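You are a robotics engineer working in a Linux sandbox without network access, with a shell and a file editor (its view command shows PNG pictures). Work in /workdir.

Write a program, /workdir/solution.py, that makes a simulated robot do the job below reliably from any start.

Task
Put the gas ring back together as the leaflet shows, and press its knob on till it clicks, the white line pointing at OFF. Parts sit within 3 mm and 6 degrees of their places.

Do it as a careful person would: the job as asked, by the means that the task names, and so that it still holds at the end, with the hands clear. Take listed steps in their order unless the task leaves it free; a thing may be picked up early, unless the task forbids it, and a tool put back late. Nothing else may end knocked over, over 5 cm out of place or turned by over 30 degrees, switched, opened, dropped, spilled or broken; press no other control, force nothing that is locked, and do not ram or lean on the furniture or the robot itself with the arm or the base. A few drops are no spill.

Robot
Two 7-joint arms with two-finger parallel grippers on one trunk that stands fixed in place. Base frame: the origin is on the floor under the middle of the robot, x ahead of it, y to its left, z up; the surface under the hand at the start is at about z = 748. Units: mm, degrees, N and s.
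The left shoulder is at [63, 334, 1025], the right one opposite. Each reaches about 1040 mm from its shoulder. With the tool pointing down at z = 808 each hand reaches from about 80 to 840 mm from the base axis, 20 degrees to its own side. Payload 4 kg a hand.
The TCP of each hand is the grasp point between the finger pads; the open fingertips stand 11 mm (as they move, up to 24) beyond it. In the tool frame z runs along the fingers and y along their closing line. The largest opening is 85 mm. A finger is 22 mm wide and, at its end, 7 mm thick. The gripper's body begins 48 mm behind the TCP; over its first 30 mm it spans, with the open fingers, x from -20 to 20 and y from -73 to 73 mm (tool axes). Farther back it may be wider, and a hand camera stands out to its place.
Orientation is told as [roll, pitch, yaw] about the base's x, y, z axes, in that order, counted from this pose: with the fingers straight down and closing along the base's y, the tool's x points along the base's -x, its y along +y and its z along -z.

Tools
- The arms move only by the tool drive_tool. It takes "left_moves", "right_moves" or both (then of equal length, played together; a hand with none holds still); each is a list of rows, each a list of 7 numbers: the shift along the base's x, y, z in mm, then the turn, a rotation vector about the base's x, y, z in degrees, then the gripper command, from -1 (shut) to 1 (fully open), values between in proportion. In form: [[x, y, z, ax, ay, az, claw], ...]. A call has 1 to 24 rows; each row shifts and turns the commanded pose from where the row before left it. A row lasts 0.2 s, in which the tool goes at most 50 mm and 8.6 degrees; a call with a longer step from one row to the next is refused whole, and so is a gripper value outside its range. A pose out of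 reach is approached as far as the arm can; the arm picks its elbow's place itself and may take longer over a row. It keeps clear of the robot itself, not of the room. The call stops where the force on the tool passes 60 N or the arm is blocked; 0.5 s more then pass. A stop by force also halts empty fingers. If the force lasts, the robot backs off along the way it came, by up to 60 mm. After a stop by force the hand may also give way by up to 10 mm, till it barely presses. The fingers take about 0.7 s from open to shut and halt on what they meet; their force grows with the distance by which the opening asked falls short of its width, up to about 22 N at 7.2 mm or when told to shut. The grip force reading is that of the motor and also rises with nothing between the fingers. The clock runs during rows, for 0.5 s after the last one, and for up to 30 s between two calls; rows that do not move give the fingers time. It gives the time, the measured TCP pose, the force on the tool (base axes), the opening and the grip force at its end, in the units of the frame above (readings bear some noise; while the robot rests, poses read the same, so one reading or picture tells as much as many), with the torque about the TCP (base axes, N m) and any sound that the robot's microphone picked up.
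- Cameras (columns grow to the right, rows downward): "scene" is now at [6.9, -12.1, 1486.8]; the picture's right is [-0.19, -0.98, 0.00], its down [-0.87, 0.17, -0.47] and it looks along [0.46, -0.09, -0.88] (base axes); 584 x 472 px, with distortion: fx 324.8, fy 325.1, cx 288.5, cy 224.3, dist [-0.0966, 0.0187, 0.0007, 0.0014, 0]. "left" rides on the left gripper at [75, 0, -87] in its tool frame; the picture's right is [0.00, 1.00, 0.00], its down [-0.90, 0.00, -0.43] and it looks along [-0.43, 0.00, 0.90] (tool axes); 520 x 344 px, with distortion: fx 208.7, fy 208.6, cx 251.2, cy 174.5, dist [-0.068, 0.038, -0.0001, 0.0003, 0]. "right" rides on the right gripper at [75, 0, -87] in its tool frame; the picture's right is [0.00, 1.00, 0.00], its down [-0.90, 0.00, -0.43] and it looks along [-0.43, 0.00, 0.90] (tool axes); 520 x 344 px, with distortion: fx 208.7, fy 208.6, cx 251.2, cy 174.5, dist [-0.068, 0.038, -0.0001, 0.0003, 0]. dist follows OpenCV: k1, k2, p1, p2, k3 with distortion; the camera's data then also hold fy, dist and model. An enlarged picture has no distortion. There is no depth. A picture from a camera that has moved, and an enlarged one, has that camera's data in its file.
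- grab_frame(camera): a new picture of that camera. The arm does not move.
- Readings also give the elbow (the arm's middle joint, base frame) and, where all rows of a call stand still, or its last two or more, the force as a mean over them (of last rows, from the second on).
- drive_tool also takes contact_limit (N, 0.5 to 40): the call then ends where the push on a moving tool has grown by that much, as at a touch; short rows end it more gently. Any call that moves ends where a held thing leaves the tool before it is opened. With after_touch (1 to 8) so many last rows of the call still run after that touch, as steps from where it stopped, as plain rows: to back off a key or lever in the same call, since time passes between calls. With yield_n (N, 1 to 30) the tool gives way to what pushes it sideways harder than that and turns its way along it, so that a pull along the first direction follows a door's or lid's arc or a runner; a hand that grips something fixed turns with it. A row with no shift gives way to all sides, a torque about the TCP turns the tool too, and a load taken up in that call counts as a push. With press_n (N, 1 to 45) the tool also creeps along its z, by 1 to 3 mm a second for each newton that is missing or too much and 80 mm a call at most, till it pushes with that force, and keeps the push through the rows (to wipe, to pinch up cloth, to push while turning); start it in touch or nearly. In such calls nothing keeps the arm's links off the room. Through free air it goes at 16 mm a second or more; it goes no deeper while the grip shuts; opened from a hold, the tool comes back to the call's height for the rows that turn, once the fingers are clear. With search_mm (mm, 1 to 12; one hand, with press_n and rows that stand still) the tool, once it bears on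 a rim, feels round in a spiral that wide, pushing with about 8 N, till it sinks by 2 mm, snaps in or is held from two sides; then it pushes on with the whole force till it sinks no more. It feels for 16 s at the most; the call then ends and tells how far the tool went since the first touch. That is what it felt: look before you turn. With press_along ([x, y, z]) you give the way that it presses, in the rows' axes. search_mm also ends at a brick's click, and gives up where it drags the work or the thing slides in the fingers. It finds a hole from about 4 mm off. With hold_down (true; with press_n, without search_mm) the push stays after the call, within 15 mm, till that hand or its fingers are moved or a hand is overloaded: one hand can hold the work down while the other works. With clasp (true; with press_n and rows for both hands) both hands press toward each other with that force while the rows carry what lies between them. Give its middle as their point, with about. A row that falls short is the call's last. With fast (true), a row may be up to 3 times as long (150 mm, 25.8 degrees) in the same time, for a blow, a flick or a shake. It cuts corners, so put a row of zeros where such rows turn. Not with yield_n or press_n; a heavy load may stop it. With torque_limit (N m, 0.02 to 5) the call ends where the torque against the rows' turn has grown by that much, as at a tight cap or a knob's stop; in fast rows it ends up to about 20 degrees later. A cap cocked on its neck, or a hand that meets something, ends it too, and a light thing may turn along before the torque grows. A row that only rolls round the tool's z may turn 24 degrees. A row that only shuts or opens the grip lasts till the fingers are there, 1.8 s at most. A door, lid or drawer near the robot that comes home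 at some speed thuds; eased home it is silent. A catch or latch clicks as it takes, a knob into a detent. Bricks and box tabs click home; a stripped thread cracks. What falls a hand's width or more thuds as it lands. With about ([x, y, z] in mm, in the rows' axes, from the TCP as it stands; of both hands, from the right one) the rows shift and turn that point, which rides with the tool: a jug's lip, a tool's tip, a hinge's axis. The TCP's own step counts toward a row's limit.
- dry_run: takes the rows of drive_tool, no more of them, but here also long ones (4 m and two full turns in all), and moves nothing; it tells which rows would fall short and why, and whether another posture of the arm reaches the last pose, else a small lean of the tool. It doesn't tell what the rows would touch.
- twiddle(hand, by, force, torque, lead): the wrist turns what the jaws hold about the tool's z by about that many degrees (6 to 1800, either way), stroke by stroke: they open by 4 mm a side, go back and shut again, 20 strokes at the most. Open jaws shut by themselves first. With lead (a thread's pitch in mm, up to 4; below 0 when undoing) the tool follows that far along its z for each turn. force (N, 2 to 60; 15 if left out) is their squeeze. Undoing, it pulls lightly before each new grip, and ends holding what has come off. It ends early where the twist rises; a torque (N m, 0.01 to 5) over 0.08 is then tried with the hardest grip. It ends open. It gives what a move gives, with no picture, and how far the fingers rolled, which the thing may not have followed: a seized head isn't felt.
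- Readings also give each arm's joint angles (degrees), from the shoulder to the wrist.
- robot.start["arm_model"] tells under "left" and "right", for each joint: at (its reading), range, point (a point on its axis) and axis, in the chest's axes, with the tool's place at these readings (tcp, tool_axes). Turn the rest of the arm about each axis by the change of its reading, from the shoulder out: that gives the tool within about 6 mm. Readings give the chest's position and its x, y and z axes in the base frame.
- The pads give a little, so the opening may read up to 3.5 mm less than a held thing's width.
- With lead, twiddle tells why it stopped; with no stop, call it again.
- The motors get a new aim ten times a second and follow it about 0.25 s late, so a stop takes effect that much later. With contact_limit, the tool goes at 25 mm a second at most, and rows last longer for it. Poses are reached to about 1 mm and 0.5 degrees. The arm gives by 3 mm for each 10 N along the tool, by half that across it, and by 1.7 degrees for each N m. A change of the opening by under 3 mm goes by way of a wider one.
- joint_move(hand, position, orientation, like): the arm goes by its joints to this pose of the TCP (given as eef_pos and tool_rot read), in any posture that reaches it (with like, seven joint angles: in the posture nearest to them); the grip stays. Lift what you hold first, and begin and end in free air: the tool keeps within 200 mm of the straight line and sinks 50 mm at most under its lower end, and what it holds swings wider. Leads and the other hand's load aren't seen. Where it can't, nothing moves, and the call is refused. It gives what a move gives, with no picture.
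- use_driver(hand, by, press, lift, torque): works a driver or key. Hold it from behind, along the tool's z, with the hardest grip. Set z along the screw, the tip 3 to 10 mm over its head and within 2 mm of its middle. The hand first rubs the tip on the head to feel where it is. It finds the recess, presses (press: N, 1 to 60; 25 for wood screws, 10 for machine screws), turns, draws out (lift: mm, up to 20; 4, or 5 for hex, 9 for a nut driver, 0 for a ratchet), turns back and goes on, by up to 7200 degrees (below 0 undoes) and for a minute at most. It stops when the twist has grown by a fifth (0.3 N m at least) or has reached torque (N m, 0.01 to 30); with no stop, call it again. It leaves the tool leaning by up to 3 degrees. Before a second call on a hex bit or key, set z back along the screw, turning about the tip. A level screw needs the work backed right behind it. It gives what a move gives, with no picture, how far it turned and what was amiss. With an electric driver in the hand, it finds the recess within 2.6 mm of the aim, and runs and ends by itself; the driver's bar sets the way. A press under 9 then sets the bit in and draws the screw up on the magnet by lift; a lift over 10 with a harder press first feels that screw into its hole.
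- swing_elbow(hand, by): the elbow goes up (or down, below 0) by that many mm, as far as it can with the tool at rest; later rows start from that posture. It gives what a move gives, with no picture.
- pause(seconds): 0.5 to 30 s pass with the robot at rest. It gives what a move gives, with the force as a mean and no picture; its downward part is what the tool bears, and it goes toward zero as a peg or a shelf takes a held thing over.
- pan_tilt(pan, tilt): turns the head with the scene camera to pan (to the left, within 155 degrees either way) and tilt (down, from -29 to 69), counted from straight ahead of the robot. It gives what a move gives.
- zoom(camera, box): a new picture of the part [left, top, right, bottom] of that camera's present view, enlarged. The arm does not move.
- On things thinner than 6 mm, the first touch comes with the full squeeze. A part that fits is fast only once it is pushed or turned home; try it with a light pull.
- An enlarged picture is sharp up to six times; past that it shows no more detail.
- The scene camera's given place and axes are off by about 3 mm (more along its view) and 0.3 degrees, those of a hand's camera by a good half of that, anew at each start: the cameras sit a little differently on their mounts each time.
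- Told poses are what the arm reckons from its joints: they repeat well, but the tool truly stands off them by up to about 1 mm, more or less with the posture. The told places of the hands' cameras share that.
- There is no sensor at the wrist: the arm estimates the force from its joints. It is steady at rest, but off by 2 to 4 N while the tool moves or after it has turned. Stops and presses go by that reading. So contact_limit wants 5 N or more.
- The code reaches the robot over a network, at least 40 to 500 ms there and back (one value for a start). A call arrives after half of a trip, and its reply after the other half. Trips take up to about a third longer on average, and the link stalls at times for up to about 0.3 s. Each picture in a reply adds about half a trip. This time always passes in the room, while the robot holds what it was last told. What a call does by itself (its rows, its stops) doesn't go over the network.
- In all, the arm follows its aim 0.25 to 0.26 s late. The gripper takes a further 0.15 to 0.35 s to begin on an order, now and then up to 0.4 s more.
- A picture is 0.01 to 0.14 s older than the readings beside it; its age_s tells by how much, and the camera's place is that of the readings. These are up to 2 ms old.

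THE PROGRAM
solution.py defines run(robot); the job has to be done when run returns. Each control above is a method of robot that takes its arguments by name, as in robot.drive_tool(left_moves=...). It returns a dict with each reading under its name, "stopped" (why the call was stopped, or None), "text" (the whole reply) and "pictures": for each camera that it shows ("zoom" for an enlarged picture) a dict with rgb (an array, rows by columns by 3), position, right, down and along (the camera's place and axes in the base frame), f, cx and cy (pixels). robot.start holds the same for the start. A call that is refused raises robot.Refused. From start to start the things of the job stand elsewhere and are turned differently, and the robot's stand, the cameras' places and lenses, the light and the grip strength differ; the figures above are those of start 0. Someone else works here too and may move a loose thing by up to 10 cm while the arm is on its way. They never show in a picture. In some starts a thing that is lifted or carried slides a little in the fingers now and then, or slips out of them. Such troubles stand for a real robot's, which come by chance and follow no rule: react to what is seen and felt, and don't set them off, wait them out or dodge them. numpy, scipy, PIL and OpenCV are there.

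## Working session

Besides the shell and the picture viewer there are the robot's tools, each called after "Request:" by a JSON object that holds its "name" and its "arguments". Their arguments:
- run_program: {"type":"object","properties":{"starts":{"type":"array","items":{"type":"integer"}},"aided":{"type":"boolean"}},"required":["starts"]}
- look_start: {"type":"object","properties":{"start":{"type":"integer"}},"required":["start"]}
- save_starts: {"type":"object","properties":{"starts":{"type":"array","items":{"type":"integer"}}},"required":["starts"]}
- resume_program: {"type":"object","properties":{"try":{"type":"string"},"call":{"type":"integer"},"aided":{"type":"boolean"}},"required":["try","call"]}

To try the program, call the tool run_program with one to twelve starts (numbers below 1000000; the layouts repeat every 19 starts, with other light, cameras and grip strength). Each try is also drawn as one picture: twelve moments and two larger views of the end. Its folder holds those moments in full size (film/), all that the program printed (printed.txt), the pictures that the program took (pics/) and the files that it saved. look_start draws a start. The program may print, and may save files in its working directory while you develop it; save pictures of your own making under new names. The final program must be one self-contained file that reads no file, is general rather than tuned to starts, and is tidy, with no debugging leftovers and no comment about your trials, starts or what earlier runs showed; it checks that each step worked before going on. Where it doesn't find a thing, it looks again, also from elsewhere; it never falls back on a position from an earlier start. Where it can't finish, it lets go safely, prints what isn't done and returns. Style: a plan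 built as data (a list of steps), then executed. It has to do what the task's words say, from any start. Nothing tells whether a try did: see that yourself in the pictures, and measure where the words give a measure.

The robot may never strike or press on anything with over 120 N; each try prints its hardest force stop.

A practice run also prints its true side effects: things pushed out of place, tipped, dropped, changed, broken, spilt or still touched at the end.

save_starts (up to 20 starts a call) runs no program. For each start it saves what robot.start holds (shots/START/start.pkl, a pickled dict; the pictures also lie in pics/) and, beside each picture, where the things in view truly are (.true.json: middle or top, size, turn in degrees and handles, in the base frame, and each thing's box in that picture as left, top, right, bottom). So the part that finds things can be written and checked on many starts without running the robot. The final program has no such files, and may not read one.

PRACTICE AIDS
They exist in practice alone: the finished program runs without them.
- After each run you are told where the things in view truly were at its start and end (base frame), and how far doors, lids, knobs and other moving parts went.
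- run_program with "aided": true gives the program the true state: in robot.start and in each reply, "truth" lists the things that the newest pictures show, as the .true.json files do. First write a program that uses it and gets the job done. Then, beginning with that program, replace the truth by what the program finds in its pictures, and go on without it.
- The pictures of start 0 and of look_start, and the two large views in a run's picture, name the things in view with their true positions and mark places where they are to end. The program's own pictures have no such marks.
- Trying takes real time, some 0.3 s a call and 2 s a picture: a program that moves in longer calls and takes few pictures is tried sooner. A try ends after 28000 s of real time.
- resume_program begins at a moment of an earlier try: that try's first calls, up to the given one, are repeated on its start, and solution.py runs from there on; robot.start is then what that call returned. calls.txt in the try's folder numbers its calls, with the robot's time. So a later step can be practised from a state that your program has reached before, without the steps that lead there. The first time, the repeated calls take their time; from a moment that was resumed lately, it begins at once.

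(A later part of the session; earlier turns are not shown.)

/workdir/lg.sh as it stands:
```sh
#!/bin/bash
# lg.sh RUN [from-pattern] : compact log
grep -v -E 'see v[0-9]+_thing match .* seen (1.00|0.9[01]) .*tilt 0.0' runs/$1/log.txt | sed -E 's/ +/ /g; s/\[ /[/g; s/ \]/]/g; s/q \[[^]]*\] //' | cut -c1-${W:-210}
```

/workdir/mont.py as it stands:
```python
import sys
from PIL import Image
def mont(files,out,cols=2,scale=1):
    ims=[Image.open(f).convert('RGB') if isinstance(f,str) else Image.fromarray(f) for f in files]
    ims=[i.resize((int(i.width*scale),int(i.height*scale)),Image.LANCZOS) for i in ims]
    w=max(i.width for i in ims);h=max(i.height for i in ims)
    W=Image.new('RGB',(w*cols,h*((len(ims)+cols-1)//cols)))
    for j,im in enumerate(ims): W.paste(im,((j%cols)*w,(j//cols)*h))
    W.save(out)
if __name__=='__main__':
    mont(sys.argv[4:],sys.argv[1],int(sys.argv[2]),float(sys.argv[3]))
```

Request:
{"name": "run_program", "arguments": {"starts": [0,3,4,5,6,7,8,9,10,11,12,13]}}

```text
start 0: the program ran to its end; ended at 283 s after 229 calls; force stops 0; side effects: none; picture: runs/010_start0/film.png
truly, at the start (base frame, mm): gas ring body middle [399.0, -120.0, 807.0], turned -88.0 degrees; drip dish middle [534.0, -428.0, 767.0], turned -176.0 degrees; burner head middle [385.0, -508.0, 768.0], turned -19.0 degrees; flame crown middle [237.0, -493.0, 766.0], turned -134.0 degrees; burner cap middle [224.0, 102.0, 765.0], turned -104.0 degrees; pan support middle [409.0, 231.0, 791.0], turned -30.0 degrees; coffee pot trivet middle [308.0, -330.0, 766.0], turned -88.0 degrees; gas knob middle [228.0, 189.0, 774.0], turned -139.0 degrees; gas ring leaflet middle [707.0, -104.0, 881.0], turned -93.0 degrees; beech pastry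 board middle [397.0, -120.0, 754.0], turned -88.0 degrees
truly, at the end (base frame, mm): gas ring body middle [399.0, -120.0, 807.0], turned -88.0 degrees; drip dish middle [427.0, -120.0, 828.0], turned -125.0 degrees; burner head middle [427.0, -128.0, 840.0], turned -89.0 degrees; flame crown middle [427.0, -120.0, 853.0], turned 17.0 degrees; burner cap middle [427.0, -119.0, 862.0], turned -87.0 degrees; pan support middle [426.0, -119.0, 852.0], turned -89.0 degrees; coffee pot trivet middle [426.0, -119.0, 881.0], turned 2.0 degrees; gas knob middle [279.0, -123.0, 837.0], turned -88.0 degrees; linen box middle [475.0, 852.0, 770.0], turned -90.0 degrees
drip dish: the fingers did not get round the drip dish
The gas ring is put together.

start 3: the program ran to its end; ended at 700 s after 454 calls; force stops 0; side effects: none; picture: runs/010_start3/film.png
truly, at the start (base frame, mm): gas ring body middle [531.0, 72.0, 807.0], turned -91.0 degrees; drip dish middle [602.0, -164.0, 767.0], turned -91.0 degrees; burner head middle [496.0, -341.0, 759.0], turned 130.0 degrees; flame crown middle [360.0, -284.0, 768.0], turned -162.0 degrees; burner cap middle [419.0, 250.0, 765.0], turned 25.0 degrees; pan support middle [584.0, 331.0, 791.0], turned -91.0 degrees; coffee pot trivet middle [432.0, -135.0, 766.0], turned -91.0 degrees; gas knob middle [413.0, 397.0, 774.0], turned -14.0 degrees; beech pastry board middle [529.0, 72.0, 754.0], turned -91.0 degrees
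truly, at the end (base frame, mm): gas ring body middle [531.0, 71.0, 807.0], turned -91.0 degrees; drip dish middle [557.0, 71.0, 828.0], turned -33.0 degrees; burner head middle [559.0, 63.0, 840.0], turned -91.0 degrees; flame crown middle [559.0, 72.0, 853.0], turned -132.0 degrees; burner cap middle [559.0, 71.0, 862.0], turned 40.0 degrees; pan support middle [559.0, 71.0, 852.0], turned -91.0 degrees; coffee pot trivet middle [558.0, 71.0, 881.0], turned -90.0 degrees; gas knob middle [411.0, 73.0, 837.0], turned -91.0 degrees
drip dish: the fingers did not get round the drip dish
drip dish: the fingers did not get round the drip dish
trivet: the trivet is not between the fingers as it should be
trivet: the right hand did not get there: stopped in row 10 (right hand): the held thing left the tool; the commanded pose is now the measured one
trivet: the left hand did not get there: stopped in row 1 (left hand): the held thing left the tool; the commanded pose is now the measured one
knob: the knob does not go onto its seat
knob: the knob does not go onto its seat
The gas ring is put together.

start 4: the program ran to its end; ended at 277 s after 200 calls; force stops 0; side effects: none; picture: runs/010_start4/film.png
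truly, at the start (base frame, mm): gas ring body middle [518.0, -41.0, 807.0], turned 87.0 degrees; drip dish middle [621.0, -387.0, 767.0], turned 76.0 degrees; burner head middle [426.0, -374.0, 771.0], turned 101.0 degrees; flame crown middle [406.0, -479.0, 756.0], turned -105.0 degrees; burner cap middle [434.0, 174.0, 766.0], turned 83.0 degrees; pan support middle [614.0, 297.0, 785.0], turned -99.0 degrees; coffee pot trivet middle [444.0, -263.0, 766.0], turned -91.0 degrees; gas knob middle [434.0, 317.0, 774.0], turned -70.0 degrees; beech pastry board middle [542.0, -57.0, 754.0], turned -91.0 degrees
truly, at the end (base frame, mm): gas ring body middle [518.0, -41.0, 807.0], turned 87.0 degrees; drip dish middle [491.0, -39.0, 828.0], turned 117.0 degrees; burner head middle [491.0, -31.0, 840.0], turned 87.0 degrees; flame crown middle [491.0, -38.0, 853.0], turned -19.0 degrees; burner cap middle [492.0, -38.0, 862.0], turned 65.0 degrees; pan support middle [491.0, -39.0, 852.0], turned -93.0 degrees; coffee pot trivet middle [492.0, -39.0, 881.0], turned -94.0 degrees; gas knob middle [638.0, -48.0, 837.0], turned 87.0 degrees
The gas ring is put together.

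start 5: the program ran to its end; ended at 430 s after 311 calls; force stops 0; side effects: none; picture: runs/010_start5/film.png
truly, at the start (base frame, mm): gas ring body middle [481.0, 122.0, 807.0], turned -90.0 degrees; drip dish middle [572.0, -133.0, 767.0], turned -16.0 degrees; burner head middle [394.0, -192.0, 771.0], turned -94.0 degrees; flame crown middle [346.0, -286.0, 756.0], turned 121.0 degrees; burner cap middle [361.0, 353.0, 766.0], turned -81.0 degrees; pan support middle [532.0, 382.0, 791.0], turned -90.0 degrees; coffee pot trivet middle [384.0, -86.0, 766.0], turned -90.0 degrees; gas knob middle [359.0, 450.0, 774.0], turned 54.0 degrees; beech pastry board middle [479.0, 122.0, 754.0], turned -90.0 degrees
truly, at the end (base frame, mm): gas ring body middle [481.0, 122.0, 807.0], turned -90.0 degrees; drip dish middle [509.0, 121.0, 828.0], turned 18.0 degrees; burner head middle [508.0, 113.0, 840.0], turned -91.0 degrees; flame crown middle [508.0, 122.0, 853.0], turned -169.0 degrees; burner cap middle [509.0, 121.0, 862.0], turned -127.0 degrees; pan support middle [508.0, 121.0, 852.0], turned -90.0 degrees; coffee pot trivet middle [507.0, 122.0, 881.0], turned 0.0 degrees; gas knob middle [361.0, 123.0, 837.0], turned -90.0 degrees
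flame crown: the right hand did not get there: stopped in row 9 (right hand): the held thing left the tool; the commanded pose is now the measured one
flame crown: the flame crown is not between the fingers as it should be
flame crown: the left hand did not get there: stopped in row 8 (left hand): the held thing left the tool; the commanded pose is now the measured one
flame crown: the flame crown is not between the fingers as it should be
The gas ring is put together.

start 6: the program ran to its end; ended at 357 s after 260 calls; force stops 0; side effects: none; picture: runs/010_start6/film.png
truly, at the start (base frame, mm): gas ring body middle [479.0, 137.0, 807.0], turned -90.0 degrees; drip dish middle [552.0, -98.0, 767.0], turned -90.0 degrees; burner head middle [450.0, -281.0, 759.0], turned 157.0 degrees; flame crown middle [347.0, -267.0, 763.0], turned 111.0 degrees; burner cap middle [322.0, 311.0, 766.0], turned 163.0 degrees; pan support middle [552.0, 471.0, 785.0], turned -173.0 degrees; coffee pot trivet middle [382.0, -71.0, 766.0], turned -90.0 degrees; gas knob middle [382.0, 508.0, 774.0], turned -72.0 degrees; beech pastry board middle [477.0, 137.0, 754.0], turned -90.0 degrees
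truly, at the end (base frame, mm): gas ring body middle [479.0, 137.0, 807.0], turned -90.0 degrees; drip dish middle [506.0, 136.0, 828.0], turned -72.0 degrees; burner head middle [506.0, 129.0, 840.0], turned -90.0 degrees; flame crown middle [507.0, 138.0, 853.0], turned 96.0 degrees; burner cap middle [507.0, 138.0, 862.0], turned -98.0 degrees; pan support middle [507.0, 137.0, 852.0], turned -180.0 degrees; coffee pot trivet middle [507.0, 138.0, 881.0], turned 0.0 degrees; gas knob middle [359.0, 137.0, 837.0], turned -90.0 degrees
burner head: the right hand did not get there: out of reach
burner cap: the left hand did not get there: stopped in row 7 (left hand): the held thing left the tool; the commanded pose is now the measured one
The gas ring is put together.

start 7: the program ran to its end; ended at 291 s after 216 calls; force stops 0; side effects: none; picture: runs/010_start7/film.png
truly, at the start (base frame, mm): gas ring body middle [604.0, 1.0, 807.0], turned -90.0 degrees; drip dish middle [676.0, -234.0, 767.0], turned -90.0 degrees; burner head middle [562.0, -426.0, 759.0], turned -123.0 degrees; flame crown middle [437.0, -390.0, 764.0], turned -171.0 degrees; burner cap middle [474.0, 243.0, 766.0], turned 43.0 degrees; pan support middle [654.0, 261.0, 791.0], turned -90.0 degrees; coffee pot trivet middle [506.0, -207.0, 766.0], turned -90.0 degrees; gas knob middle [484.0, 400.0, 767.0], turned -179.0 degrees; beech pastry board middle [602.0, 1.0, 754.0], turned -90.0 degrees
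truly, at the end (base frame, mm): gas ring body middle [604.0, 1.0, 807.0], turned -90.0 degrees; drip dish middle [630.0, 1.0, 828.0], turned -90.0 degrees; burner head middle [631.0, -7.0, 840.0], turned -91.0 degrees; flame crown middle [630.0, 1.0, 853.0], turned -147.0 degrees; burner cap middle [630.0, 1.0, 862.0], turned 26.0 degrees; pan support middle [632.0, 1.0, 852.0], turned -90.0 degrees; coffee pot trivet middle [632.0, 1.0, 881.0], turned -90.0 degrees; gas knob middle [484.0, 1.0, 837.0], turned -90.0 degrees
The gas ring is put together.

start 8: the program ran to its end; ended at 396 s after 299 calls; force stops 0; side effects: none; picture: runs/010_start8/film.png
truly, at the start (base frame, mm): gas ring body middle [606.0, 41.0, 807.0], turned -90.0 degrees; drip dish middle [678.0, -194.0, 767.0], turned -90.0 degrees; burner head middle [490.0, -273.0, 771.0], turned 57.0 degrees; flame crown middle [510.0, -377.0, 756.0], turned -42.0 degrees; burner cap middle [449.0, 287.0, 766.0], turned -8.0 degrees; pan support middle [657.0, 301.0, 791.0], turned -90.0 degrees; coffee pot trivet middle [508.0, -166.0, 766.0], turned -90.0 degrees; gas knob middle [424.0, 356.0, 769.0], turned -98.0 degrees; beech pastry board middle [604.0, 41.0, 754.0], turned -90.0 degrees
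truly, at the end (base frame, mm): gas ring body middle [606.0, 41.0, 807.0], turned -90.0 degrees; drip dish middle [632.0, 42.0, 828.0], turned -79.0 degrees; burner head middle [632.0, 33.0, 840.0], turned -90.0 degrees; flame crown middle [633.0, 41.0, 853.0], turned -124.0 degrees; burner cap middle [633.0, 41.0, 862.0], turned -11.0 degrees; pan support middle [633.0, 41.0, 852.0], turned -90.0 degrees; coffee pot trivet middle [633.0, 41.0, 881.0], turned -90.0 degrees; gas knob middle [486.0, 42.0, 837.0], turned -90.0 degrees
flame crown: the right hand did not get there: stopped in row 11 (right hand): the held thing left the tool; the commanded pose is now the measured one
flame crown: the fingers missed the flame crown
flame crown: the right hand did not get there: stopped in row 4 (right hand): the held thing left the tool; the commanded pose is now the measured one
burner cap: the left hand did not get there: stopped in row 2 (left hand): the held thing left the tool; the commanded pose is now the measured one
trivet: the left hand did not get there: stopped in row 13 (left hand): the held thing left the tool; the commanded pose is now the measured one
The gas ring is put together.

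start 9: the program ran to its end; ended at 600 s after 414 calls; force stops 0; side effects: none; picture: runs/010_start9/film.png
truly, at the start (base frame, mm): gas ring body middle [590.0, 56.0, 807.0], turned -89.0 degrees; drip dish middle [669.0, -177.0, 767.0], turned -89.0 degrees; burner head middle [472.0, -255.0, 771.0], turned 90.0 degrees; flame crown middle [426.0, -150.0, 768.0], turned 133.0 degrees; burner cap middle [432.0, 270.0, 766.0], turned 176.0 degrees; pan support middle [619.0, 408.0, 791.0], turned -31.0 degrees; coffee pot trivet middle [520.0, -363.0, 761.0], turned 90.0 degrees; gas knob middle [438.0, 357.0, 774.0], turned 69.0 degrees; beech pastry board middle [588.0, 56.0, 754.0], turned -89.0 degrees
truly, at the end (base frame, mm): gas ring body middle [590.0, 56.0, 807.0], turned -89.0 degrees; drip dish middle [617.0, 57.0, 828.0], turned -78.0 degrees; burner head middle [617.0, 49.0, 840.0], turned -88.0 degrees; flame crown middle [617.0, 56.0, 853.0], turned 150.0 degrees; burner cap middle [617.0, 56.0, 862.0], turned 147.0 degrees; pan support middle [616.0, 56.0, 852.0], turned 1.0 degrees; coffee pot trivet middle [520.0, -363.0, 761.0], turned 90.0 degrees; gas knob middle [438.0, 357.0, 774.0], turned 69.0 degrees
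trivet: the trivet is not in sight
trivet: the trivet is not in sight
trivet: the trivet is not in sight
trivet: the trivet is not in sight
trivet: the trivet is not in sight
trivet: the trivet is not in sight
Not done: trivet, knob

start 10: the program ran to its end; ended at 271 s after 198 calls; force stops 0; side effects: none; picture: runs/010_start10/film.png
truly, at the start (base frame, mm): gas ring body middle [503.0, 6.0, 807.0], turned -91.0 degrees; drip dish middle [573.0, -230.0, 767.0], turned -91.0 degrees; burner head middle [524.0, -380.0, 771.0], turned -62.0 degrees; flame crown middle [341.0, -396.0, 763.0], turned -4.0 degrees; burner cap middle [402.0, 243.0, 766.0], turned 25.0 degrees; pan support middle [557.0, 265.0, 791.0], turned -91.0 degrees; coffee pot trivet middle [381.0, -210.0, 766.0], turned -174.0 degrees; gas knob middle [354.0, 375.0, 774.0], turned 41.0 degrees; beech pastry board middle [501.0, 6.0, 754.0], turned -91.0 degrees
truly, at the end (base frame, mm): gas ring body middle [503.0, 6.0, 807.0], turned -91.0 degrees; drip dish middle [530.0, 6.0, 828.0], turned -57.0 degrees; burner head middle [530.0, -4.0, 840.0], turned -91.0 degrees; flame crown middle [530.0, 5.0, 853.0], turned 85.0 degrees; burner cap middle [531.0, 5.0, 862.0], turned -5.0 degrees; pan support middle [530.0, 5.0, 852.0], turned -91.0 degrees; coffee pot trivet middle [531.0, 5.0, 881.0], turned 180.0 degrees; gas knob middle [383.0, 7.0, 837.0], turned -90.0 degrees
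The gas ring is put together.

start 11: the program ran to its end; ended at 322 s after 252 calls; force stops 0; side effects: none; picture: runs/010_start11/film.png
truly, at the start (base frame, mm): gas ring body middle [498.0, 3.0, 807.0], turned -92.0 degrees; drip dish middle [564.0, -234.0, 767.0], turned -92.0 degrees; burner head middle [329.0, -411.0, 759.0], turned -27.0 degrees; flame crown middle [402.0, -304.0, 768.0], turned -155.0 degrees; burner cap middle [361.0, 297.0, 765.0], turned -7.0 degrees; pan support middle [556.0, 261.0, 791.0], turned -92.0 degrees; coffee pot trivet middle [372.0, -186.0, 766.0], turned -10.0 degrees; gas knob middle [373.0, 381.0, 774.0], turned -122.0 degrees; beech pastry board middle [496.0, 3.0, 754.0], turned -92.0 degrees; gas ring leaflet middle [823.0, 45.0, 881.0], turned -95.0 degrees
truly, at the end (base frame, mm): gas ring body middle [498.0, 3.0, 807.0], turned -92.0 degrees; drip dish middle [525.0, 1.0, 828.0], turned -55.0 degrees; burner head middle [525.0, -6.0, 840.0], turned -92.0 degrees; burner cap middle [527.0, 4.0, 862.0], turned -42.0 degrees; pan support middle [526.0, 3.0, 852.0], turned -92.0 degrees; coffee pot trivet middle [526.0, 4.0, 881.0], turned -2.0 degrees; gas knob middle [378.0, 7.0, 837.0], turned -91.0 degrees
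drip dish: the fingers did not get round the drip dish
burner cap: the left hand did not get there: stopped in row 9 (left hand): the held thing left the tool; the commanded pose is now the measured one
The gas ring is put together.

start 12: the program ran to its end; ended at 806 s after 555 calls; force stops 0; side effects: none; picture: runs/010_start12/film.png
truly, at the start (base frame, mm): gas ring body middle [383.0, 72.0, 807.0], turned -90.0 degrees; drip dish middle [496.0, -257.0, 767.0], turned 12.0 degrees; burner head middle [323.0, -345.0, 759.0], turned 131.0 degrees; flame crown middle [225.0, -312.0, 766.0], turned -75.0 degrees; burner cap middle [247.0, 245.0, 766.0], turned 87.0 degrees; pan support middle [444.0, 360.0, 791.0], turned -92.0 degrees; coffee pot trivet middle [239.0, -142.0, 766.0], turned -51.0 degrees; gas knob middle [255.0, 410.0, 774.0], turned 123.0 degrees; gas ring leaflet middle [681.0, 144.0, 881.0], turned -91.0 degrees; beech pastry board middle [381.0, 72.0, 754.0], turned -90.0 degrees
truly, at the end (base frame, mm): gas ring body middle [383.0, 72.0, 807.0], turned -90.0 degrees; drip dish middle [411.0, 71.0, 828.0], turned 33.0 degrees; burner head middle [411.0, 63.0, 840.0], turned -90.0 degrees; flame crown middle [411.0, 71.0, 853.0], turned -30.0 degrees; burner cap middle [411.0, 71.0, 862.0], turned 57.0 degrees; pan support middle [411.0, 71.0, 852.0], turned -90.0 degrees; coffee pot trivet middle [411.0, 70.0, 881.0], turned 0.0 degrees; gas knob middle [263.0, 72.0, 837.0], turned -90.0 degrees
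flame crown: the flame crown does not go onto its seat
flame crown: the left hand did not get there: out of reach
knob: the gas ring is not where it was
knob: the gas ring is not where it was
knob: the gas ring is not where it was
knob: the gas ring is not where it was
The gas ring is put together.

start 13: the program ran to its end; ended at 286 s after 248 calls; force stops 0; side effects: none; picture: runs/010_start13/film.png
truly, at the start (base frame, mm): gas ring body middle [509.0, 132.0, 807.0], turned -94.0 degrees; drip dish middle [615.0, -95.0, 767.0], turned -90.0 degrees; burner head middle [519.0, -288.0, 759.0], turned -78.0 degrees; flame crown middle [426.0, -198.0, 768.0], turned 86.0 degrees; burner cap middle [397.0, 358.0, 765.0], turned 102.0 degrees; pan support middle [590.0, 446.0, 791.0], turned 107.0 degrees; coffee pot trivet middle [445.0, -68.0, 766.0], turned -90.0 degrees; gas knob middle [374.0, 456.0, 774.0], turned -159.0 degrees; beech pastry board middle [540.0, 140.0, 754.0], turned -90.0 degrees
truly, at the end (base frame, mm): gas ring body middle [509.0, 132.0, 807.0], turned -94.0 degrees; drip dish middle [536.0, 129.0, 828.0], turned -74.0 degrees; burner head middle [536.0, 122.0, 840.0], turned -94.0 degrees; flame crown middle [537.0, 130.0, 853.0], turned 98.0 degrees; burner cap middle [537.0, 129.0, 862.0], turned 84.0 degrees; pan support middle [536.0, 130.0, 852.0], turned 86.0 degrees; coffee pot trivet middle [536.0, 130.0, 881.0], turned -4.0 degrees; gas knob middle [389.0, 139.0, 837.0], turned -94.0 degrees
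burner cap: the fingers did not get round the burner cap
burner cap: the fingers did not get round the burner cap
The gas ring is put together.
```

```bash
cd /workdir; for s in 3 5 6 8 11; do echo "== $s"; W=200 ./lg.sh 010_start$s | grep -v thing\ match | grep -B3 -E '\] [lr] [0-9]+ .*held thing left' | grep -v -E 'see|--' | sed -E 's/err \[[^]]*\] \[[^]]*\]//'; done
```

```text
== 3
[359.6] r 1 at [495.8 -179.31 788.87]  F [0.2, 0.2, -1.2] w 5.9 tw 68 elb 1342 
[361.1] r 3 at [495.9 -179.21 808.77]  F [1.4, 1.2, -2.7] w 5.9 tw 68 elb 1351 
[363.9] r 19 at [506.7 -115.31 928.77]  F [-0.2, 1.2, -1.3] w 0.0 tw 39 elb 1381 {'heard': 'thud'} stopped in row 10 (right hand): the held thing left the t
[391.7] l 1 {'contact_limit': 10} at [495.31 -143.25 787.55]  F [0.1, 0.3, 0.0] w 18.9 tw -44 elb 1227 
[393.2] l 1 at [495.41 -143.15 787.65]  F [0.9, 0.7, 2.1] w 5.9 tw -44 elb 1227 
[394.7] l 3 at [495.71 -143.85 808.05]  F [0.8, 0.0, 1.2] w 0.0 tw -44 elb 1236 
[395.8] l 20 at [496.11 -143.75 809.05]  F [1.4, 1.0, 1.6] w 0.0 tw -44 elb 1236 stopped in row 1 (left hand): the held thing left the tool; the comman
== 5
[128.4] r 1 {'contact_limit': 10} at [348.97 -290.04 774.8]  F [-0.3, -0.2, 3.0] w 71.3 tw -59 elb 1379 
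[130.4] r 1 at [349.37 -290.04 776.1]  F [1.5, -0.1, 5.4] w 58.1 tw -60 elb 1380 
[131.7] r 3 at [348.47 -290.24 794.8]  F [-0.5, 0.1, -1.4] w 58.1 tw -59 elb 1392 
[134.1] r 25 at [372.07 -231.14 909.]  F [-0.1, -0.5, -0.7] w 0.0 tw -68 elb 1429 {'heard': 'thud'} stopped in row 9 (right hand): the held thing left th
[218.8] l 1 {'contact_limit': 10} at [343.02 -287.55 770.53]  F [-0.1, 0.2, -0.3] w 70.7 tw -25 elb 1225 
[220.8] l 1 at [342.92 -287.55 770.73]  F [-0.7, 0.5, 0.1] w 57.2 tw -25 elb 1225 
[222.2] l 3 at [342.62 -287.65 790.73]  F [-0.6, 1.1, -2.4] w 57.2 tw -25 elb 1235 
[224.3] l 25 at [352.32 -267.85 908.33]  F [1.9, 2.5, 0.2] w 0.0 tw -24 elb 1290 stopped in row 8 (left hand): the held thing left the tool; the comman
== 6
[220.4] l 1 at [323.73 308.76 782.56]  F [-0.1, 0.5, 0.2] w 56.0 tw -20 elb 1385 
[221.7] l 3 at [323.63 308.56 802.76]  F [-1.8, -0.8, -3.3] w 56.0 tw -20 elb 1397 
[223.6] l 18 at [326.53 305.46 904.16]  F [-0.4, 0.8, -2.3] w 0.0 tw -19 elb 1434 stopped in row 7 (left hand): the held thing left the tool; the comman
== 8
[121.2] r 1 at [507.68 -375.06 773.13]  F [0.7, -0.2, 0.4] w 58.0 tw -45 elb 1352 
[122.5] r 3 at [507.28 -374.66 793.43]  F [1.5, 0.9, -1.8] w 58.0 tw -45 elb 1363 
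[125.4] r 25 at [538.38 -268.66 909.03]  F [0.5, -1.0, -1.6] w 0.0 tw -33 elb 1397 stopped in row 11 (right hand): the held thing left the tool; the comm
[153.5] r 3 {'contact_limit': 10} at [481.9 -363.84 776.3]  F [-3.3, 3.5, 11.8] w 73.4 tw 5 elb 1367 
[155.8] r 1 at [485.8 -367.24 784.9]  F [-2.7, 0.6, 27.3] w 42.8 tw 4 elb 1372 
[155.8] SETBACK the fingers missed the flame crown
[157.1] r 14 at [484.4 -368.34 834.8]  F [-1.0, -0.8, 2.9] w 0.0 tw 4 elb 1398 stopped in row 4 (right hand): the held thing left the tool; the comma
[218.0] l 1 {'contact_limit': 10} at [449.78 286.63 781.75]  F [-0.2, 0.1, -1.7] w 70.6 tw -8 elb 1368 
[219.9] l 1 at [450.08 286.73 781.85]  F [-1.5, -0.5, -1.7] w 56.5 tw -8 elb 1368 
[221.2] l 3 at [450.48 286.53 802.05]  F [-0.6, -0.4, -2.6] w 46.1 tw -8 elb 1378 
[222.2] l 20 at [450.38 286.03 808.45]  F [-0.7, -0.4, -0.9] w 0.0 tw -8 elb 1382 stopped in row 2 (left hand): the held thing left the tool; the comman
[308.4] l 1 {'contact_limit': 10} at [507.96 -149.17 787.38]  F [0.1, 0.1, 0.0] w 19.1 tw -43 elb 1219 
[309.7] l 1 at [507.86 -149.07 788.08]  F [1.1, -0.2, -0.5] w 6.1 tw -43 elb 1220 
[311.0] l 3 at [507.86 -148.97 808.48]  F [0.4, 0.0, -2.8] w 6.1 tw -43 elb 1229 
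[314.1] l 19 at [559.66 -58.37 927.78]  F [1.5, 0.3, 0.4] w 0.0 tw -8 elb 1290 {'heard': 'thud'} stopped in row 13 (left hand): the held thing left the to
== 11
[169.8] l 1 {'contact_limit': 10} at [361.17 297.57 780.39]  F [-0.3, 0.9, -0.9] w 70.5 tw 7 elb 1385 
[172.1] l 1 at [361.37 297.67 780.49]  F [-0.5, 0.6, -0.7] w 56.3 tw 7 elb 1386 
[173.4] l 3 at [361.27 298.17 800.59]  F [1.9, 0.4, -1.8] w 56.3 tw 7 elb 1397 
[175.8] l 21 at [391.47 244.37 903.49]  F [0.7, 2.0, 1.8] w 0.0 tw 7 elb 1422 stopped in row 9 (left hand): the held thing left the tool; the comman
```

```bash
cd /workdir && for s in 3 5 6 8 11; do echo "== $s"; W=170 ./lg.sh 010_start$s | grep -E 'SETBACK|MOVE|misfit.*check' | grep -v 'misfit' | sed -E 's/strain.*place/ place/; s/strain.*//' ; done
```

```text
== 3
[47.1] MOVE drip dish right gripcost 0.0 w 4.3 pick [525.73 -144.62 790.47] -105 [0. -0.]  place -76 [0. -0.] 
[58.1] SETBACK the fingers did not get round the drip dish
[64.2] MOVE drip dish right gripcost 0.0 w 4.3 pick [551.75 -223.82 790.1] 141 [0. -0.]  place 165 [0. -0.] 
[89.0] SETBACK the fingers did not get round the drip dish
[94.1] MOVE drip dish right gripcost 0.0 w 4.3 pick [545.93 -110.32 790.63] -135 [0. -0.]  place -75 [0. -0.] 
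[144.8] MOVE burner head right gripcost 1.3 w 56.0 pick [489.71 -338.77 784.41] -49 [-7. -7.]  place 89 [10. -0.] 
[151.0] MOVE burner head right gripcost 1.3 w 56.0 pick [499.18 -343.85 774.93] -50 [-7. -7.]  place 89 [10. -0.] 
[197.4] MOVE flame crown right gripcost 0.0 w 58.1 pick [358.72 -283.54 781.97] -165 [0. 0.]  place -136 [-1. -0.] 
[243.6] MOVE burner cap left gripcost 0.0 w 56.9 pick [417.24 249.02 781.98] 120 [-0. -0.]  place 134 [-0. 0.] 
[277.8] MOVE pan support left gripcost 0.0 w 68.9 pick [534.71 379.72 824.3] -136 [0. -0.]  place -136 [-0. -0.] 
[320.3] MOVE trivet right gripcost 0.0 w 6.0 pick [410.73 -135.85 788.34] 180 [1. 0.]  place 180 [0. 0.] 
[330.7] SETBACK the trivet is not between the fingers as it should be
[336.0] MOVE trivet right gripcost 0.0 w 6.0 pick [493.33 -180.59 787.81] -92 [0. 0.]  place 179 [0. 0.] 
[363.9] SETBACK the right hand did not get there: stopped in row 10 (right hand): the held thing left the tool; the commanded pose is now the measured one
[368.2] MOVE trivet left gripcost 0.0 w 6.0 pick [494.59 -143.17 788.15] 88 [0. 0.]  place 180 [0. 0.] 
[395.8] SETBACK the left hand did not get there: stopped in row 1 (left hand): the held thing left the tool; the commanded pose is now the measured one
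[402.6] MOVE trivet left gripcost 0.0 w 6.0 pick [473.97 -161.53 788.16] 179 [0. 0.]  place 180 [0. 0.] 
[446.9] MOVE knob left gripcost 0.0 w 10.8 pick [410.43 396.41 801.02] -106 [-0. -0.]  place 179 [-0. 0.] 
[529.0] SETBACK the knob does not go onto its seat
[547.1] MOVE knob left gripcost 0.0 w 10.8 pick [410.87 397.37 800.78] -107 [-0. -0.]  place 180 [0. -0.] 
[631.6] SETBACK the knob does not go onto its seat
[649.9] MOVE knob left gripcost 2.4 w 10.8 pick [408.24 384.2 799.34] -106 [29. -9.]  place 180 [-0. -30.] 
== 5
[38.0] MOVE drip dish right gripcost 0.0 w 4.3 pick [518.28 -187.5 790.28] 135 [-0. -0.]  place 165 [0. -0.] 
[72.0] MOVE burner head left gripcost 0.0 w 56.0 pick [394.25 -183.56 783.24] 131 [-1. 0.]  place 135 [0. 0.] 
[116.3] MOVE flame crown right gripcost 1.3 w 58.1 pick [343.17 -284.2 783.31] 135 [7. 7.]  place 135 [8. 7.] 
[120.7] MOVE flame crown right gripcost 1.3 w 58.1 pick [347.97 -290.15 772.8] 120 [9. 5.]  place 135 [8. 7.] 
[134.1] SETBACK the right hand did not get there: stopped in row 9 (right hand): the held thing left the tool; the commanded pose is now the measured one
[137.2] MOVE flame crown left gripcost 1.3 w 58.1 pick [339.71 -280.12 783.11] 120 [-8. -5.]  place 135 [-7. -7.] 
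[153.8] MOVE flame crown left gripcost 1.3 w 58.1 pick [345.23 -285.17 771.09] 120 [-6. -8.]  place 135 [-7. -7.] 
[173.9] SETBACK the flame crown is not between the fingers as it should be
[196.5] MOVE flame crown left gripcost 1.3 w 58.1 pick [343.3 -288.6 771.31] 90 [-10. 0.]  place 135 [-7. -7.] 
[224.3] SETBACK the left hand did not get there: stopped in row 8 (left hand): the held thing left the tool; the commanded pose is now the measured one
[232.2] MOVE flame crown right gripcost 1.3 w 58.1 pick [351.53 -291.24 771.22] -120 [-8. 5.]  place 135 [7. 7.] 
[251.5] SETBACK the flame crown is not between the fingers as it should be
[256.8] MOVE flame crown right gripcost 0.0 w 58.1 pick [358.78 -391.3 769.75] 165 [1. 0.]  place -135 [-0. 0.] 
[300.7] MOVE burner cap left gripcost 0.0 w 56.9 pick [360.34 350.51 781.93] 180 [-0. 1.]  place 135 [-0. -0.] 
[328.6] MOVE pan support left gripcost 0.0 w 68.9 pick [482.09 428.44 823.98] -135 [-0. -0.]  place -135 [0. -0.] 
[357.8] MOVE trivet left gripcost 0.0 w 6.0 pick [383.48 -66.95 787.86] 90 [-0. 0.]  place 180 [1. -0.] 
[389.8] MOVE knob left gripcost 0.0 w 10.8 pick [358.47 446.82 800.38] -39 [0. -0.]  place 180 [0. 0.] 
== 6
[33.0] MOVE drip dish left gripcost 0.0 w 4.3 pick [478.35 -79.22 790.97] 75 [-1. 0.]  place 90 [-0. -0.] 
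[67.3] MOVE burner head right gripcost 4.0 w 56.0 pick [459.63 -286.09 770.98] 142 [-0. 0.]  place -105 [-0. -0.] 
[107.0] SETBACK the right hand did not get there: out of reach
[124.9] MOVE burner head right gripcost 1.3 w 56.0 pick [452.14 -280.6 772.66] -43 [-7. -7.]  place 75 [10. -3.] 
[174.4] MOVE flame crown right gripcost 1.3 w 58.1 pick [350.73 -274.95 777.09] 136 [20. 7.]  place 120 [8. 5.] 
[209.9] MOVE burner cap left gripcost 1.3 w 56.9 pick [323.3 305.71 783.85] 150 [4. 9.]  place -135 [-8. 7.] 
[223.6] SETBACK the left hand did not get there: stopped in row 7 (left hand): the held thing left the tool; the commanded pose is now the measured one
[226.9] MOVE burner cap left gripcost 1.3 w 56.9 pick [322.39 303.28 783.71] 120 [7. 5.]  place -135 [-7. 7.] 
[264.2] MOVE pan support left gripcost 0.0 w 68.9 pick [501.01 411.62 827.69] 142 [-6. -1.]  place 135 [0. -0.] 
[269.0] MOVE pan support left gripcost 0.0 w 68.9 pick [508.76 419.28 821.41] 142 [-5. -1.]  place 135 [0. -0.] 
[293.8] MOVE trivet left gripcost 0.0 w 6.0 pick [382.39 -52.91 787.88] 90 [-1. 0.]  place 180 [-1. 0.] 
[321.4] MOVE knob left gripcost 0.0 w 10.8 pick [378.83 500.9 800.67] -162 [-1. 0.]  place 180 [0. 0.] 
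== 8
[39.2] MOVE drip dish right gripcost 0.0 w 4.3 pick [604.72 -175.72 789.93] -105 [-0. -0.]  place -90 [0. -0.] 
[70.1] MOVE burner head right gripcost 1.3 w 56.0 pick [487.48 -278.94 784.88] -122 [-8. 5.]  place 90 [10. -0.] 
[109.2] MOVE flame crown right gripcost 1.3 w 58.1 pick [509.01 -376.53 771.29] 135 [-7. -7.]  place -135 [6. -7.] 
[125.4] SETBACK the right hand did not get there: stopped in row 11 (right hand): the held thing left the tool; the commanded pose is now the measured one
[128.5] MOVE flame crown right gripcost 1.3 w 58.1 pick [475.47 -363.6 782.91] 180 [0. -10.]  place -135 [7. -7.] 
[142.5] MOVE flame crown right gripcost 1.3 w 58.1 pick [481.48 -367.18 772.62] -180 [-2. -10.]  place -135 [7. -7.] 
[155.8] SETBACK the fingers missed the flame crown
[157.1] SETBACK the right hand did not get there: stopped in row 4 (right hand): the held thing left the tool; the commanded pose is now the measured one
[160.2] MOVE flame crown right gripcost 1.3 w 58.1 pick [476.44 -367.49 783.32] -150 [5. -8.]  place -135 [7. -7.] 
[174.6] MOVE flame crown right gripcost 1.3 w 58.1 pick [484.19 -373.08 772.9] -120 [9. -5.]  place -135 [7. -7.] 
[208.5] MOVE burner cap left gripcost 0.0 w 56.9 pick [447.6 285.18 781.82] 165 [-0. -0.]  place 135 [0. 0.] 
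[222.2] SETBACK the left hand did not get there: stopped in row 2 (left hand): the held thing left the tool; the commanded pose is now the measured one
[225.8] MOVE burner cap left gripcost 0.0 w 56.9 pick [447.41 284.51 782.01] 135 [-0. -0.]  place 135 [0. -0.] 
[263.6] MOVE pan support left gripcost 0.0 w 68.9 pick [608.28 348.62 823.7] -135 [-0. -0.]  place -135 [-0. -0.] 
[295.9] MOVE trivet left gripcost 0.0 w 6.0 pick [507.87 -148.99 787.83] 90 [0. -0.]  place 180 [0. 0.] 
[314.1] SETBACK the left hand did not get there: stopped in row 13 (left hand): the held thing left the tool; the commanded pose is now the measured one
[318.8] MOVE trivet left gripcost 0.0 w 6.0 pick [510.03 -142.56 787.73] -167 [0. -0.]  place -180 [-0. 0.] 
[355.9] MOVE knob left gripcost 1.5 w 10.8 pick [414.41 351.73 795.9] 173 [3. -14.]  place 180 [0. 20.] 
== 11
[39.4] MOVE drip dish right gripcost 0.0 w 4.3 pick [490.85 -213.72 789.73] -105 [-0. -0.]  place -77 [0. -0.] 
[49.3] SETBACK the fingers did not get round the drip dish
[54.8] MOVE drip dish right gripcost 0.0 w 4.3 pick [503.11 -278.43 790.32] 126 [-0. 0.]  place 163 [-0. -0.] 
[92.0] MOVE burner head right gripcost 1.3 w 56.0 pick [324.87 -408.97 772.94] 138 [7. 7.]  place 73 [10. -3.] 
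[127.9] MOVE flame crown right gripcost 0.0 w 58.1 pick [402.08 -303.64 781.87] -180 [-0. 0.]  place -137 [-1. 0.] 
[160.9] MOVE burner cap left gripcost 0.0 w 56.9 pick [359.58 296.36 781.9] 180 [-0. 0.]  place 133 [-0. 0.] 
[175.8] SETBACK the left hand did not get there: stopped in row 9 (left hand): the held thing left the tool; the commanded pose is now the measured one
[179.1] MOVE burner cap left gripcost 1.3 w 56.9 pick [357.94 293.63 783.5] 105 [9. 2.]  place 73 [10. -3.] 
[214.2] MOVE pan support left gripcost 0.0 w 68.9 pick [503.96 214.46 824.51] 133 [-0. -0.]  place 133 [-1. 0.] 
[252.1] MOVE trivet right gripcost 0.0 w 6.0 pick [353.41 -182.81 787.82] 170 [0. -0.]  place 178 [-1. 0.] 
[285.6] MOVE knob left gripcost 0.0 w 10.8 pick [371.38 379.85 800.84] 148 [-0. -0.]  place 178 [-0. 0.] 
```

```bash
cd /workdir && cat > ctx.sh <<'E'
#!/bin/bash
# ctx.sh RUN pattern before after
W=${W:-190} ./lg.sh $1 | grep -v 'thing match' | grep -B${3:-6} -A${4:-0} -E "$2" | sed -E 's/ elb [0-9]+//; s/\{.contact_limit.: ([0-9]+)\}/cl\1/'
E
chmod +x ctx.sh; for s in 0 3 11 13; do echo == $s; ./ctx.sh 010_start$s 'did not get round' 5; done
```

```text
== 0
[33.7] r 12 at [480.17 -374.47 850.08] err [0.67 1.53 -0.16] [-0.19 0. 0.] F [-3.0, 0.2, -0.9] w 20.4 tw 50 
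[33.7] see v013_locate_drip_dish match 0.73 seen 0.87 [534.08 -428.54 760.12] yaw -0.0 tilt 0.0 d [0.38 1.82 0.63] [0.12 0.08 -0.]
[35.2] r 2 at [480.08 -373.93 826.45] err [0.08 0.47 0.39] [0.26 0.06 0.] F [-2.7, -1.5, -1.1] w 20.4 tw 51 
[37.6] r 9 cl10 at [480.48 -373.73 791.35] err [0.49 0.69 0.29] [0.26 0.06 0.] F [0.2, -0.7, 0.9] w 20.4 tw 51 
[37.6] see v014_follow_drip_dish match 0.63 seen 0.69 [533.98 -428.51 760.63] yaw 6.0 tilt 0.2 d [-0.1 0.03 0.52] [-0.11 0.1 6.]
[37.6] SETBACK the fingers did not get round the drip dish
== 3
[53.2] r 21 at [525.27 -143.4 848.59] err [-0.32 1.49 -1.87] [-0.13 -0.12 -0.1] F [-2.7, 1.2, 0.3] w 20.4 tw 53 
[53.2] see v016_locate_drip_dish match 0.63 seen 0.86 [602.11 -164.27 759.29] yaw -0.0 tilt 0.5 d [2.41 0. -0.26] [-0.31 -0.4 -0.]
[55.4] r 2 at [527.57 -143.5 822.98] err [-0.04 0.92 -1.59] [0.2 -0.03 -0.2] F [-3.4, 1.4, 0.5] w 20.4 tw 52 
[58.1] r 9 cl10 at [528.07 -143.1 788.08] err [0.14 1.35 -1.49] [0.2 -0.03 -0.2] F [0.5, 0.1, 0.9] w 20.4 tw 52 
[58.1] see v017_follow_drip_dish match 0.66 seen 0.67 [601.54 -163.72 760.81] yaw 6.0 tilt 0.4 d [-0.56 0.55 1.51] [-0.28 0.81 6.]
[58.1] SETBACK the fingers did not get round the drip dish
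--
[84.3] r 16 at [551.39 -223.57 849.54] err [-0.31 0.58 -0.57] [0.11 0.09 -0.1] F [0.4, 0.8, -0.5] w 20.4 tw -52 
[84.3] see v029_locate_drip_dish match 0.67 seen 0.87 [601.71 -162.55 760.06] yaw 6.0 tilt 0.2 d [1.79 1.65 0.58] [-0.21 0.16 0.]
[86.3] r 2 at [554.17 -222.5 826.45] err [0.47 -0.38 0.41] [0.33 -0.22 -0.1] F [0.8, 1.1, -1.2] w 20.4 tw -52 
[89.0] r 9 cl10 at [553.77 -222. 790.25] err [0.14 0.06 -0.79] [-0.15 0.3 -0.1] F [-0.8, 0.0, 0.5] w 20.4 tw -52 
[89.0] see v030_follow_drip_dish match 0.66 seen 0.65 [601.44 -162.94 760.89] yaw -0.0 tilt 0.4 d [-0.27 -0.39 0.82] [0.06 0.22 -6.]
[89.0] SETBACK the fingers did not get round the drip dish
== 11
[45.4] r 21 at [488.91 -213.51 850.24] err [-1.76 -0.01 0.51] [-0.13 0.04 0.1] F [-4.1, -0.2, 0.9] w 19.7 tw 59 
[45.4] see v014_locate_drip_dish match 0.58 seen 0.86 [566.22 -234.38 757.85] yaw 0.0 tilt 1.4 d [1.4 -0.74 -1.17] [-0.33 -1.15 0.]
[46.8] r 2 at [490.31 -213.83 822.24] err [-0.52 0.14 0.31] [0.04 0.21 -0.] F [-3.6, -0.6, 0.7] w 19.7 tw 59 
[49.3] r 9 cl10 at [491.31 -214.13 788.44] err [-0.33 0.17 1.5] [0.01 0.11 0.] F [-1.1, -1.9, 4.0] w 19.7 tw 59 
[49.3] see v015_follow_drip_dish match 0.61 seen 0.65 [565.1 -234.13 760.99] yaw 6.0 tilt 0.2 d [-1.12 0.25 3.14] [0.26 1.3 6.]
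[49.3] SETBACK the fingers did not get round the drip dish
== 13
[137.4] l 1 at [394.64 357.16 839.66] err [-0.08 -0.05 -0.39] [-0.18 0.08 0.] F [-1.0, -1.2, -1.6] w 70.1 tw -4 
[137.4] see v054_locate_burner_cap match 0.66 seen 1.00 [395.07 357.98 756.37] yaw 0.0 tilt 9.6 d [0.12 0.36 0.06] [-0.14 0.14 0.02]
[138.7] l 2 at [394.63 357.81 815.09] err [-0.6 -0.02 -0.02] [-0.04 -0.16 -0.02] F [-0.1, -1.0, -0.7] w 70.1 tw -4 
[141.1] l 9 cl10 at [394.53 358.31 779.99] err [-0.97 0.39 -0.13] [-0.04 -0.16 0.08] F [-0.7, -1.2, -0.1] w 70.1 tw -4 
[141.1] see v055_follow_burner_cap match 0.80 seen 1.00 [395.75 357.59 758.76] yaw 0.1 tilt 0.3 d [0.67 -0.39 2.4] [-0.16 -9.29 0.07]
[141.1] SETBACK the fingers did not get round the burner cap
--
[156.7] l 1 at [395.68 356.62 839.94] err [0.13 0.03 -0.07] [-0. 0.18 0.03] F [0.3, -0.4, 1.4] w 70.1 tw 27 
[156.7] see v064_locate_burner_cap match 0.65 seen 1.00 [395.41 357.03 756.01] yaw 0.1 tilt 9.9 d [0.11 -0.11 -0.25] [-0.12 0.31 -0.01]
[158.0] l 2 at [396.98 356.96 814.52] err [0.91 0.1 -0.24] [0.07 -0.05 0.03] F [0.1, 0.6, 0.3] w 70.1 tw 27 
[160.4] l 9 cl10 at [397.08 356.26 779.92] err [1.09 -0.88 0.16] [0.07 -0.05 0.03] F [-1.5, 0.2, 0.2] w 70.1 tw 27 
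[160.4] see v065_follow_burner_cap match 0.83 seen 1.00 [395.91 357.41 758.68] yaw 0.3 tilt 0.3 d [0.5 0.38 2.66] [4.46 -8.5 0.22]
[160.4] SETBACK the fingers did not get round the burner cap
```

```bash
cd /workdir && ./ctx.sh 010_start5 'crown is not between' 9; ./ctx.sh 010_start8 'missed the' 14; ./ctx.sh 010_start3 'trivet is not between' 5
```

```text
[160.1] l 9 cl10 at [346.98 -283.91 775.27] err [1.11 0.54 4.9] [0.12 -0.61 0.34] F [0.4, 2.5, 6.9] w 71.6 tw 7 
[161.2] l 2 cl10 at [348.08 -283.61 774.47] err [2.21 0.84 4.1] [0.21 -0.56 0.44] F [0.5, 6.8, 12.8] w 72.9 tw 7 
[162.2] l 2 cl10 at [348.88 -283.31 773.77] err [3.01 1.14 3.4] [0.35 -0.59 0.26] F [2.1, 9.0, 17.5] w 73.7 tw 6 
[162.2] see v052_follow_flame_crown match 0.68 seen 1.00 [347.25 -287.46 746.95] yaw 0.0 tilt 0.1 d [-0.45 -0.25 0.22] [-0.49 0.13 -0.]
[164.3] l 3 cl10 at [341.96 -287.84 765.42] err [-3.51 -3.35 -5.15] [-0.15 0.26 -0.95] F [-0.2, 1.1, -0.8] w 71.3 tw 6 stopped in row 3 (left hand): the force on th
[166.3] l 1 at [342.16 -288.04 768.92] err [-3.31 -3.55 -1.65] [-0.63 0.09 -0.47] F [0.1, -0.6, 4.6] w 57.5 tw 6 
[167.5] l 3 at [341.56 -287.64 785.92] err [-0.6 0.4 -3.] [0.18 -0.12 -0.07] F [-0.7, 0.5, -1.3] w 57.5 tw 7 
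[173.9] l 25 at [502.06 119.56 884.82] err [-0.81 -0.14 -2.66] [0.35 -0.01 -0.11] F [-1.1, 0.9, 0.2] w 57.5 tw -22 
[173.9] see v053_follow_flame_crown match 0.25 seen 0.99 [510.36 119.85 855.52] yaw 15.3 tilt 12.1 d [3.29 -1.47 -10.84] [-0.81 -12.13 0.66]
[173.9] SETBACK the flame crown is not between the fingers as it should be
--
[232.2] see v069_locate_trivet match 0.61 seen 1.00 [384.62 -86.37 757.35] yaw -0.3 tilt 0.2 d [1.27 -0.3 -2.48] [0.04 -0.02 -0.01]
[232.2] see v070_locate_burner_cap match 0.81 seen 1.00 [361.39 351.73 757.19] yaw -0.0 tilt 0.9 d [1.35 1.41 -2.9] [0.09 0.08 -0.]
[232.2] see v071_locate_knob match 0.82 seen 1.00 [360.85 449.77 755.13] yaw 141.3 tilt 0.2 d [2.39 3.06 -4.83] [0.34 -0.29 -0.49]
[232.2] MOVE flame crown right gripcost 1.3 w 58.1 pick [351.53 -291.24 771.22] -120 [-8. 5.] strain 0.6 crowd 0.0 place 135 [7. 7.] strain 1.2 crowd 2.1 cpu 0.5
[247.4] r 19 at [355.77 -282.94 830.1] err [-0.66 -0.39 -0.28] [-0.05 0.17 -0.41] F [0.6, -0.1, -0.3] w 71.3 tw 43 
[247.4] see v072_locate_flame_crown match 0.62 seen 1.00 [349.86 -295.23 749.07] yaw 0.4 tilt 0.2 d [-0.05 -1.12 1.49] [-0.39 0.08 -0.]
[249.0] r 2 at [353.83 -287.07 806.56] err [-0.59 -0.17 -0.6] [0.02 0.15 -0.09] F [-0.7, 0.0, -0.6] w 71.3 tw 44 
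[251.5] r 9 cl10 at [351.23 -292.87 772.56] err [-0.28 -0.67 -0.13] [0.11 0.11 0.01] F [0.7, 1.3, 0.5] w 71.3 tw 45 
[251.5] see v073_follow_flame_crown match 0.02 seen 1.00 [349.98 -294.14 750.] yaw 0.4 tilt 1.5 d [0.12 1.09 0.93] [-0.2 -1.35 0.]
[251.5] SETBACK the flame crown is not between the fingers as it should be
[128.5] see v051_locate_knob match 0.74 seen 1.00 [431.72 355.05 754.21] yaw -7.8 tilt 34.0 d [2.11 1.92 -3.46] [-0.13 -0.03 0.61]
[128.5] MOVE flame crown right gripcost 1.3 w 58.1 pick [475.47 -363.6 782.91] 180 [0. -10.] strain 0.6 crowd 0.0 place -135 [7. -7.] strain 1.1 crowd 2.1 cpu 0.4
[142.5] r 12 at [464.68 -364.96 841.73] err [-0.8 -0.86 -0.33] [0.21 -0.02 -0.38] F [-0.8, -1.4, -0.3] w 71.6 tw 5 
[142.5] see v052_locate_flame_crown match 0.64 seen 1.00 [484.84 -367.97 749.01] yaw 0.0 tilt 2.0 d [6.08 -4.57 -10.26] [-2.41 -0.15 0.02]
[142.5] MOVE flame crown right gripcost 1.3 w 58.1 pick [481.48 -367.18 772.62] -180 [-2. -10.] strain 0.6 crowd 0.0 place -135 [7. -7.] strain 1.1 crowd 2.1 cpu 0.4
[144.6] r 1 at [470.97 -366.73 831.23] err [-0.37 -1.55 -0.5] [-0.04 0.03 -0.45] F [0.1, -1.6, -0.6] w 71.6 tw 3 
[144.6] see v053_locate_flame_crown match 0.69 seen 1.00 [484.59 -367.75 748.64] yaw 0.0 tilt 0.9 d [-0.25 0.22 -0.37] [1.08 -0.12 -0.]
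[146.2] r 2 at [475.52 -367.72 806.09] err [0.32 -0.84 -0.65] [-0.03 -0.15 -0.36] F [-0.1, -1.0, 1.0] w 71.6 tw 4 
[149.0] r 9 cl10 at [481.02 -367.22 778.49] err [-0.16 0.17 6.23] [0.27 -0.15 0.29] F [-0.9, 0.8, 2.4] w 72.0 tw 5 stopped in row 9 (right hand): the force on the t
[150.1] r 2 cl10 at [481.62 -364.82 776.49] err [0.44 2.57 4.23] [0.66 -0.15 0.46] F [-1.3, 3.5, 10.3] w 74.2 tw 5 
[151.8] r 2 cl10 at [481.42 -365.42 777.29] err [0.24 1.97 5.03] [0.76 0.45 0.37] F [-0.7, 0.1, 5.4] w 72.0 tw 5 stopped in row 2 (right hand): the force on the too
[151.8] see v054_follow_flame_crown match 0.65 seen 1.00 [484.67 -367.4 748.97] yaw 0.0 tilt 0.1 d [0.07 0.35 0.34] [0.91 -0.09 -0.01]
[153.5] r 3 cl10 at [481.9 -363.84 776.3] err [0.68 3.58 3.71] [-0.2 0.1 -0.33] F [-3.3, 3.5, 11.8] w 73.4 tw 5 
[155.8] r 1 at [485.8 -367.24 784.9] err [3.9 -3.4 8.6] [-0.69 -0.8 -0.73] F [-2.7, 0.6, 27.3] w 42.8 tw 4 
[155.8] SETBACK the fingers missed the flame crown
[325.6] r 17 at [411.85 -136.49 848.] err [0.94 0.2 -0.34] [-0. 0.02 0.14] F [0.0, -0.1, -0.6] w 18.5 tw -29 
[325.6] see v110_locate_trivet match 0.61 seen 0.94 [431.77 -134.65 760.66] yaw -0.4 tilt 0.1 d [2.13 0.92 0.39] [-0.93 -0.14 -0.04]
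[328.0] r 2 at [413.07 -134.59 823.64] err [0.26 -0.21 -0.05] [0.13 0.26 0.08] F [-1.3, 0.6, -1.1] w 18.5 tw -30 
[330.7] r 9 cl10 at [413.07 -135.09 788.64] err [0.29 -0.63 -0.05] [0.03 0.26 0.08] F [1.3, -0.3, -1.1] w 18.5 tw -30 
[330.7] see v111_follow_trivet match 0.06 seen 0.89 [441.39 -132.86 754.34] yaw 5.8 tilt 1.6 d [9.62 1.79 -6.32] [0.51 -1.6 6.16]
[330.7] SETBACK the trivet is not between the fingers as it should be
```

```bash
cd /workdir && d=runs/010_start5/dbg; e=runs/010_start8/dbg; python mont.py /tmp/m.jpg 3 0.7 $d/v051*.jpg $d/v052*.jpg $d/v053*.jpg $d/v072*.jpg $d/v073*.jpg $e/v053*.jpg $e/v054*.jpg runs/010_start3/dbg/v110*.jpg runs/010_start3/dbg/v111*.jpg
```

```text
(no output)
```

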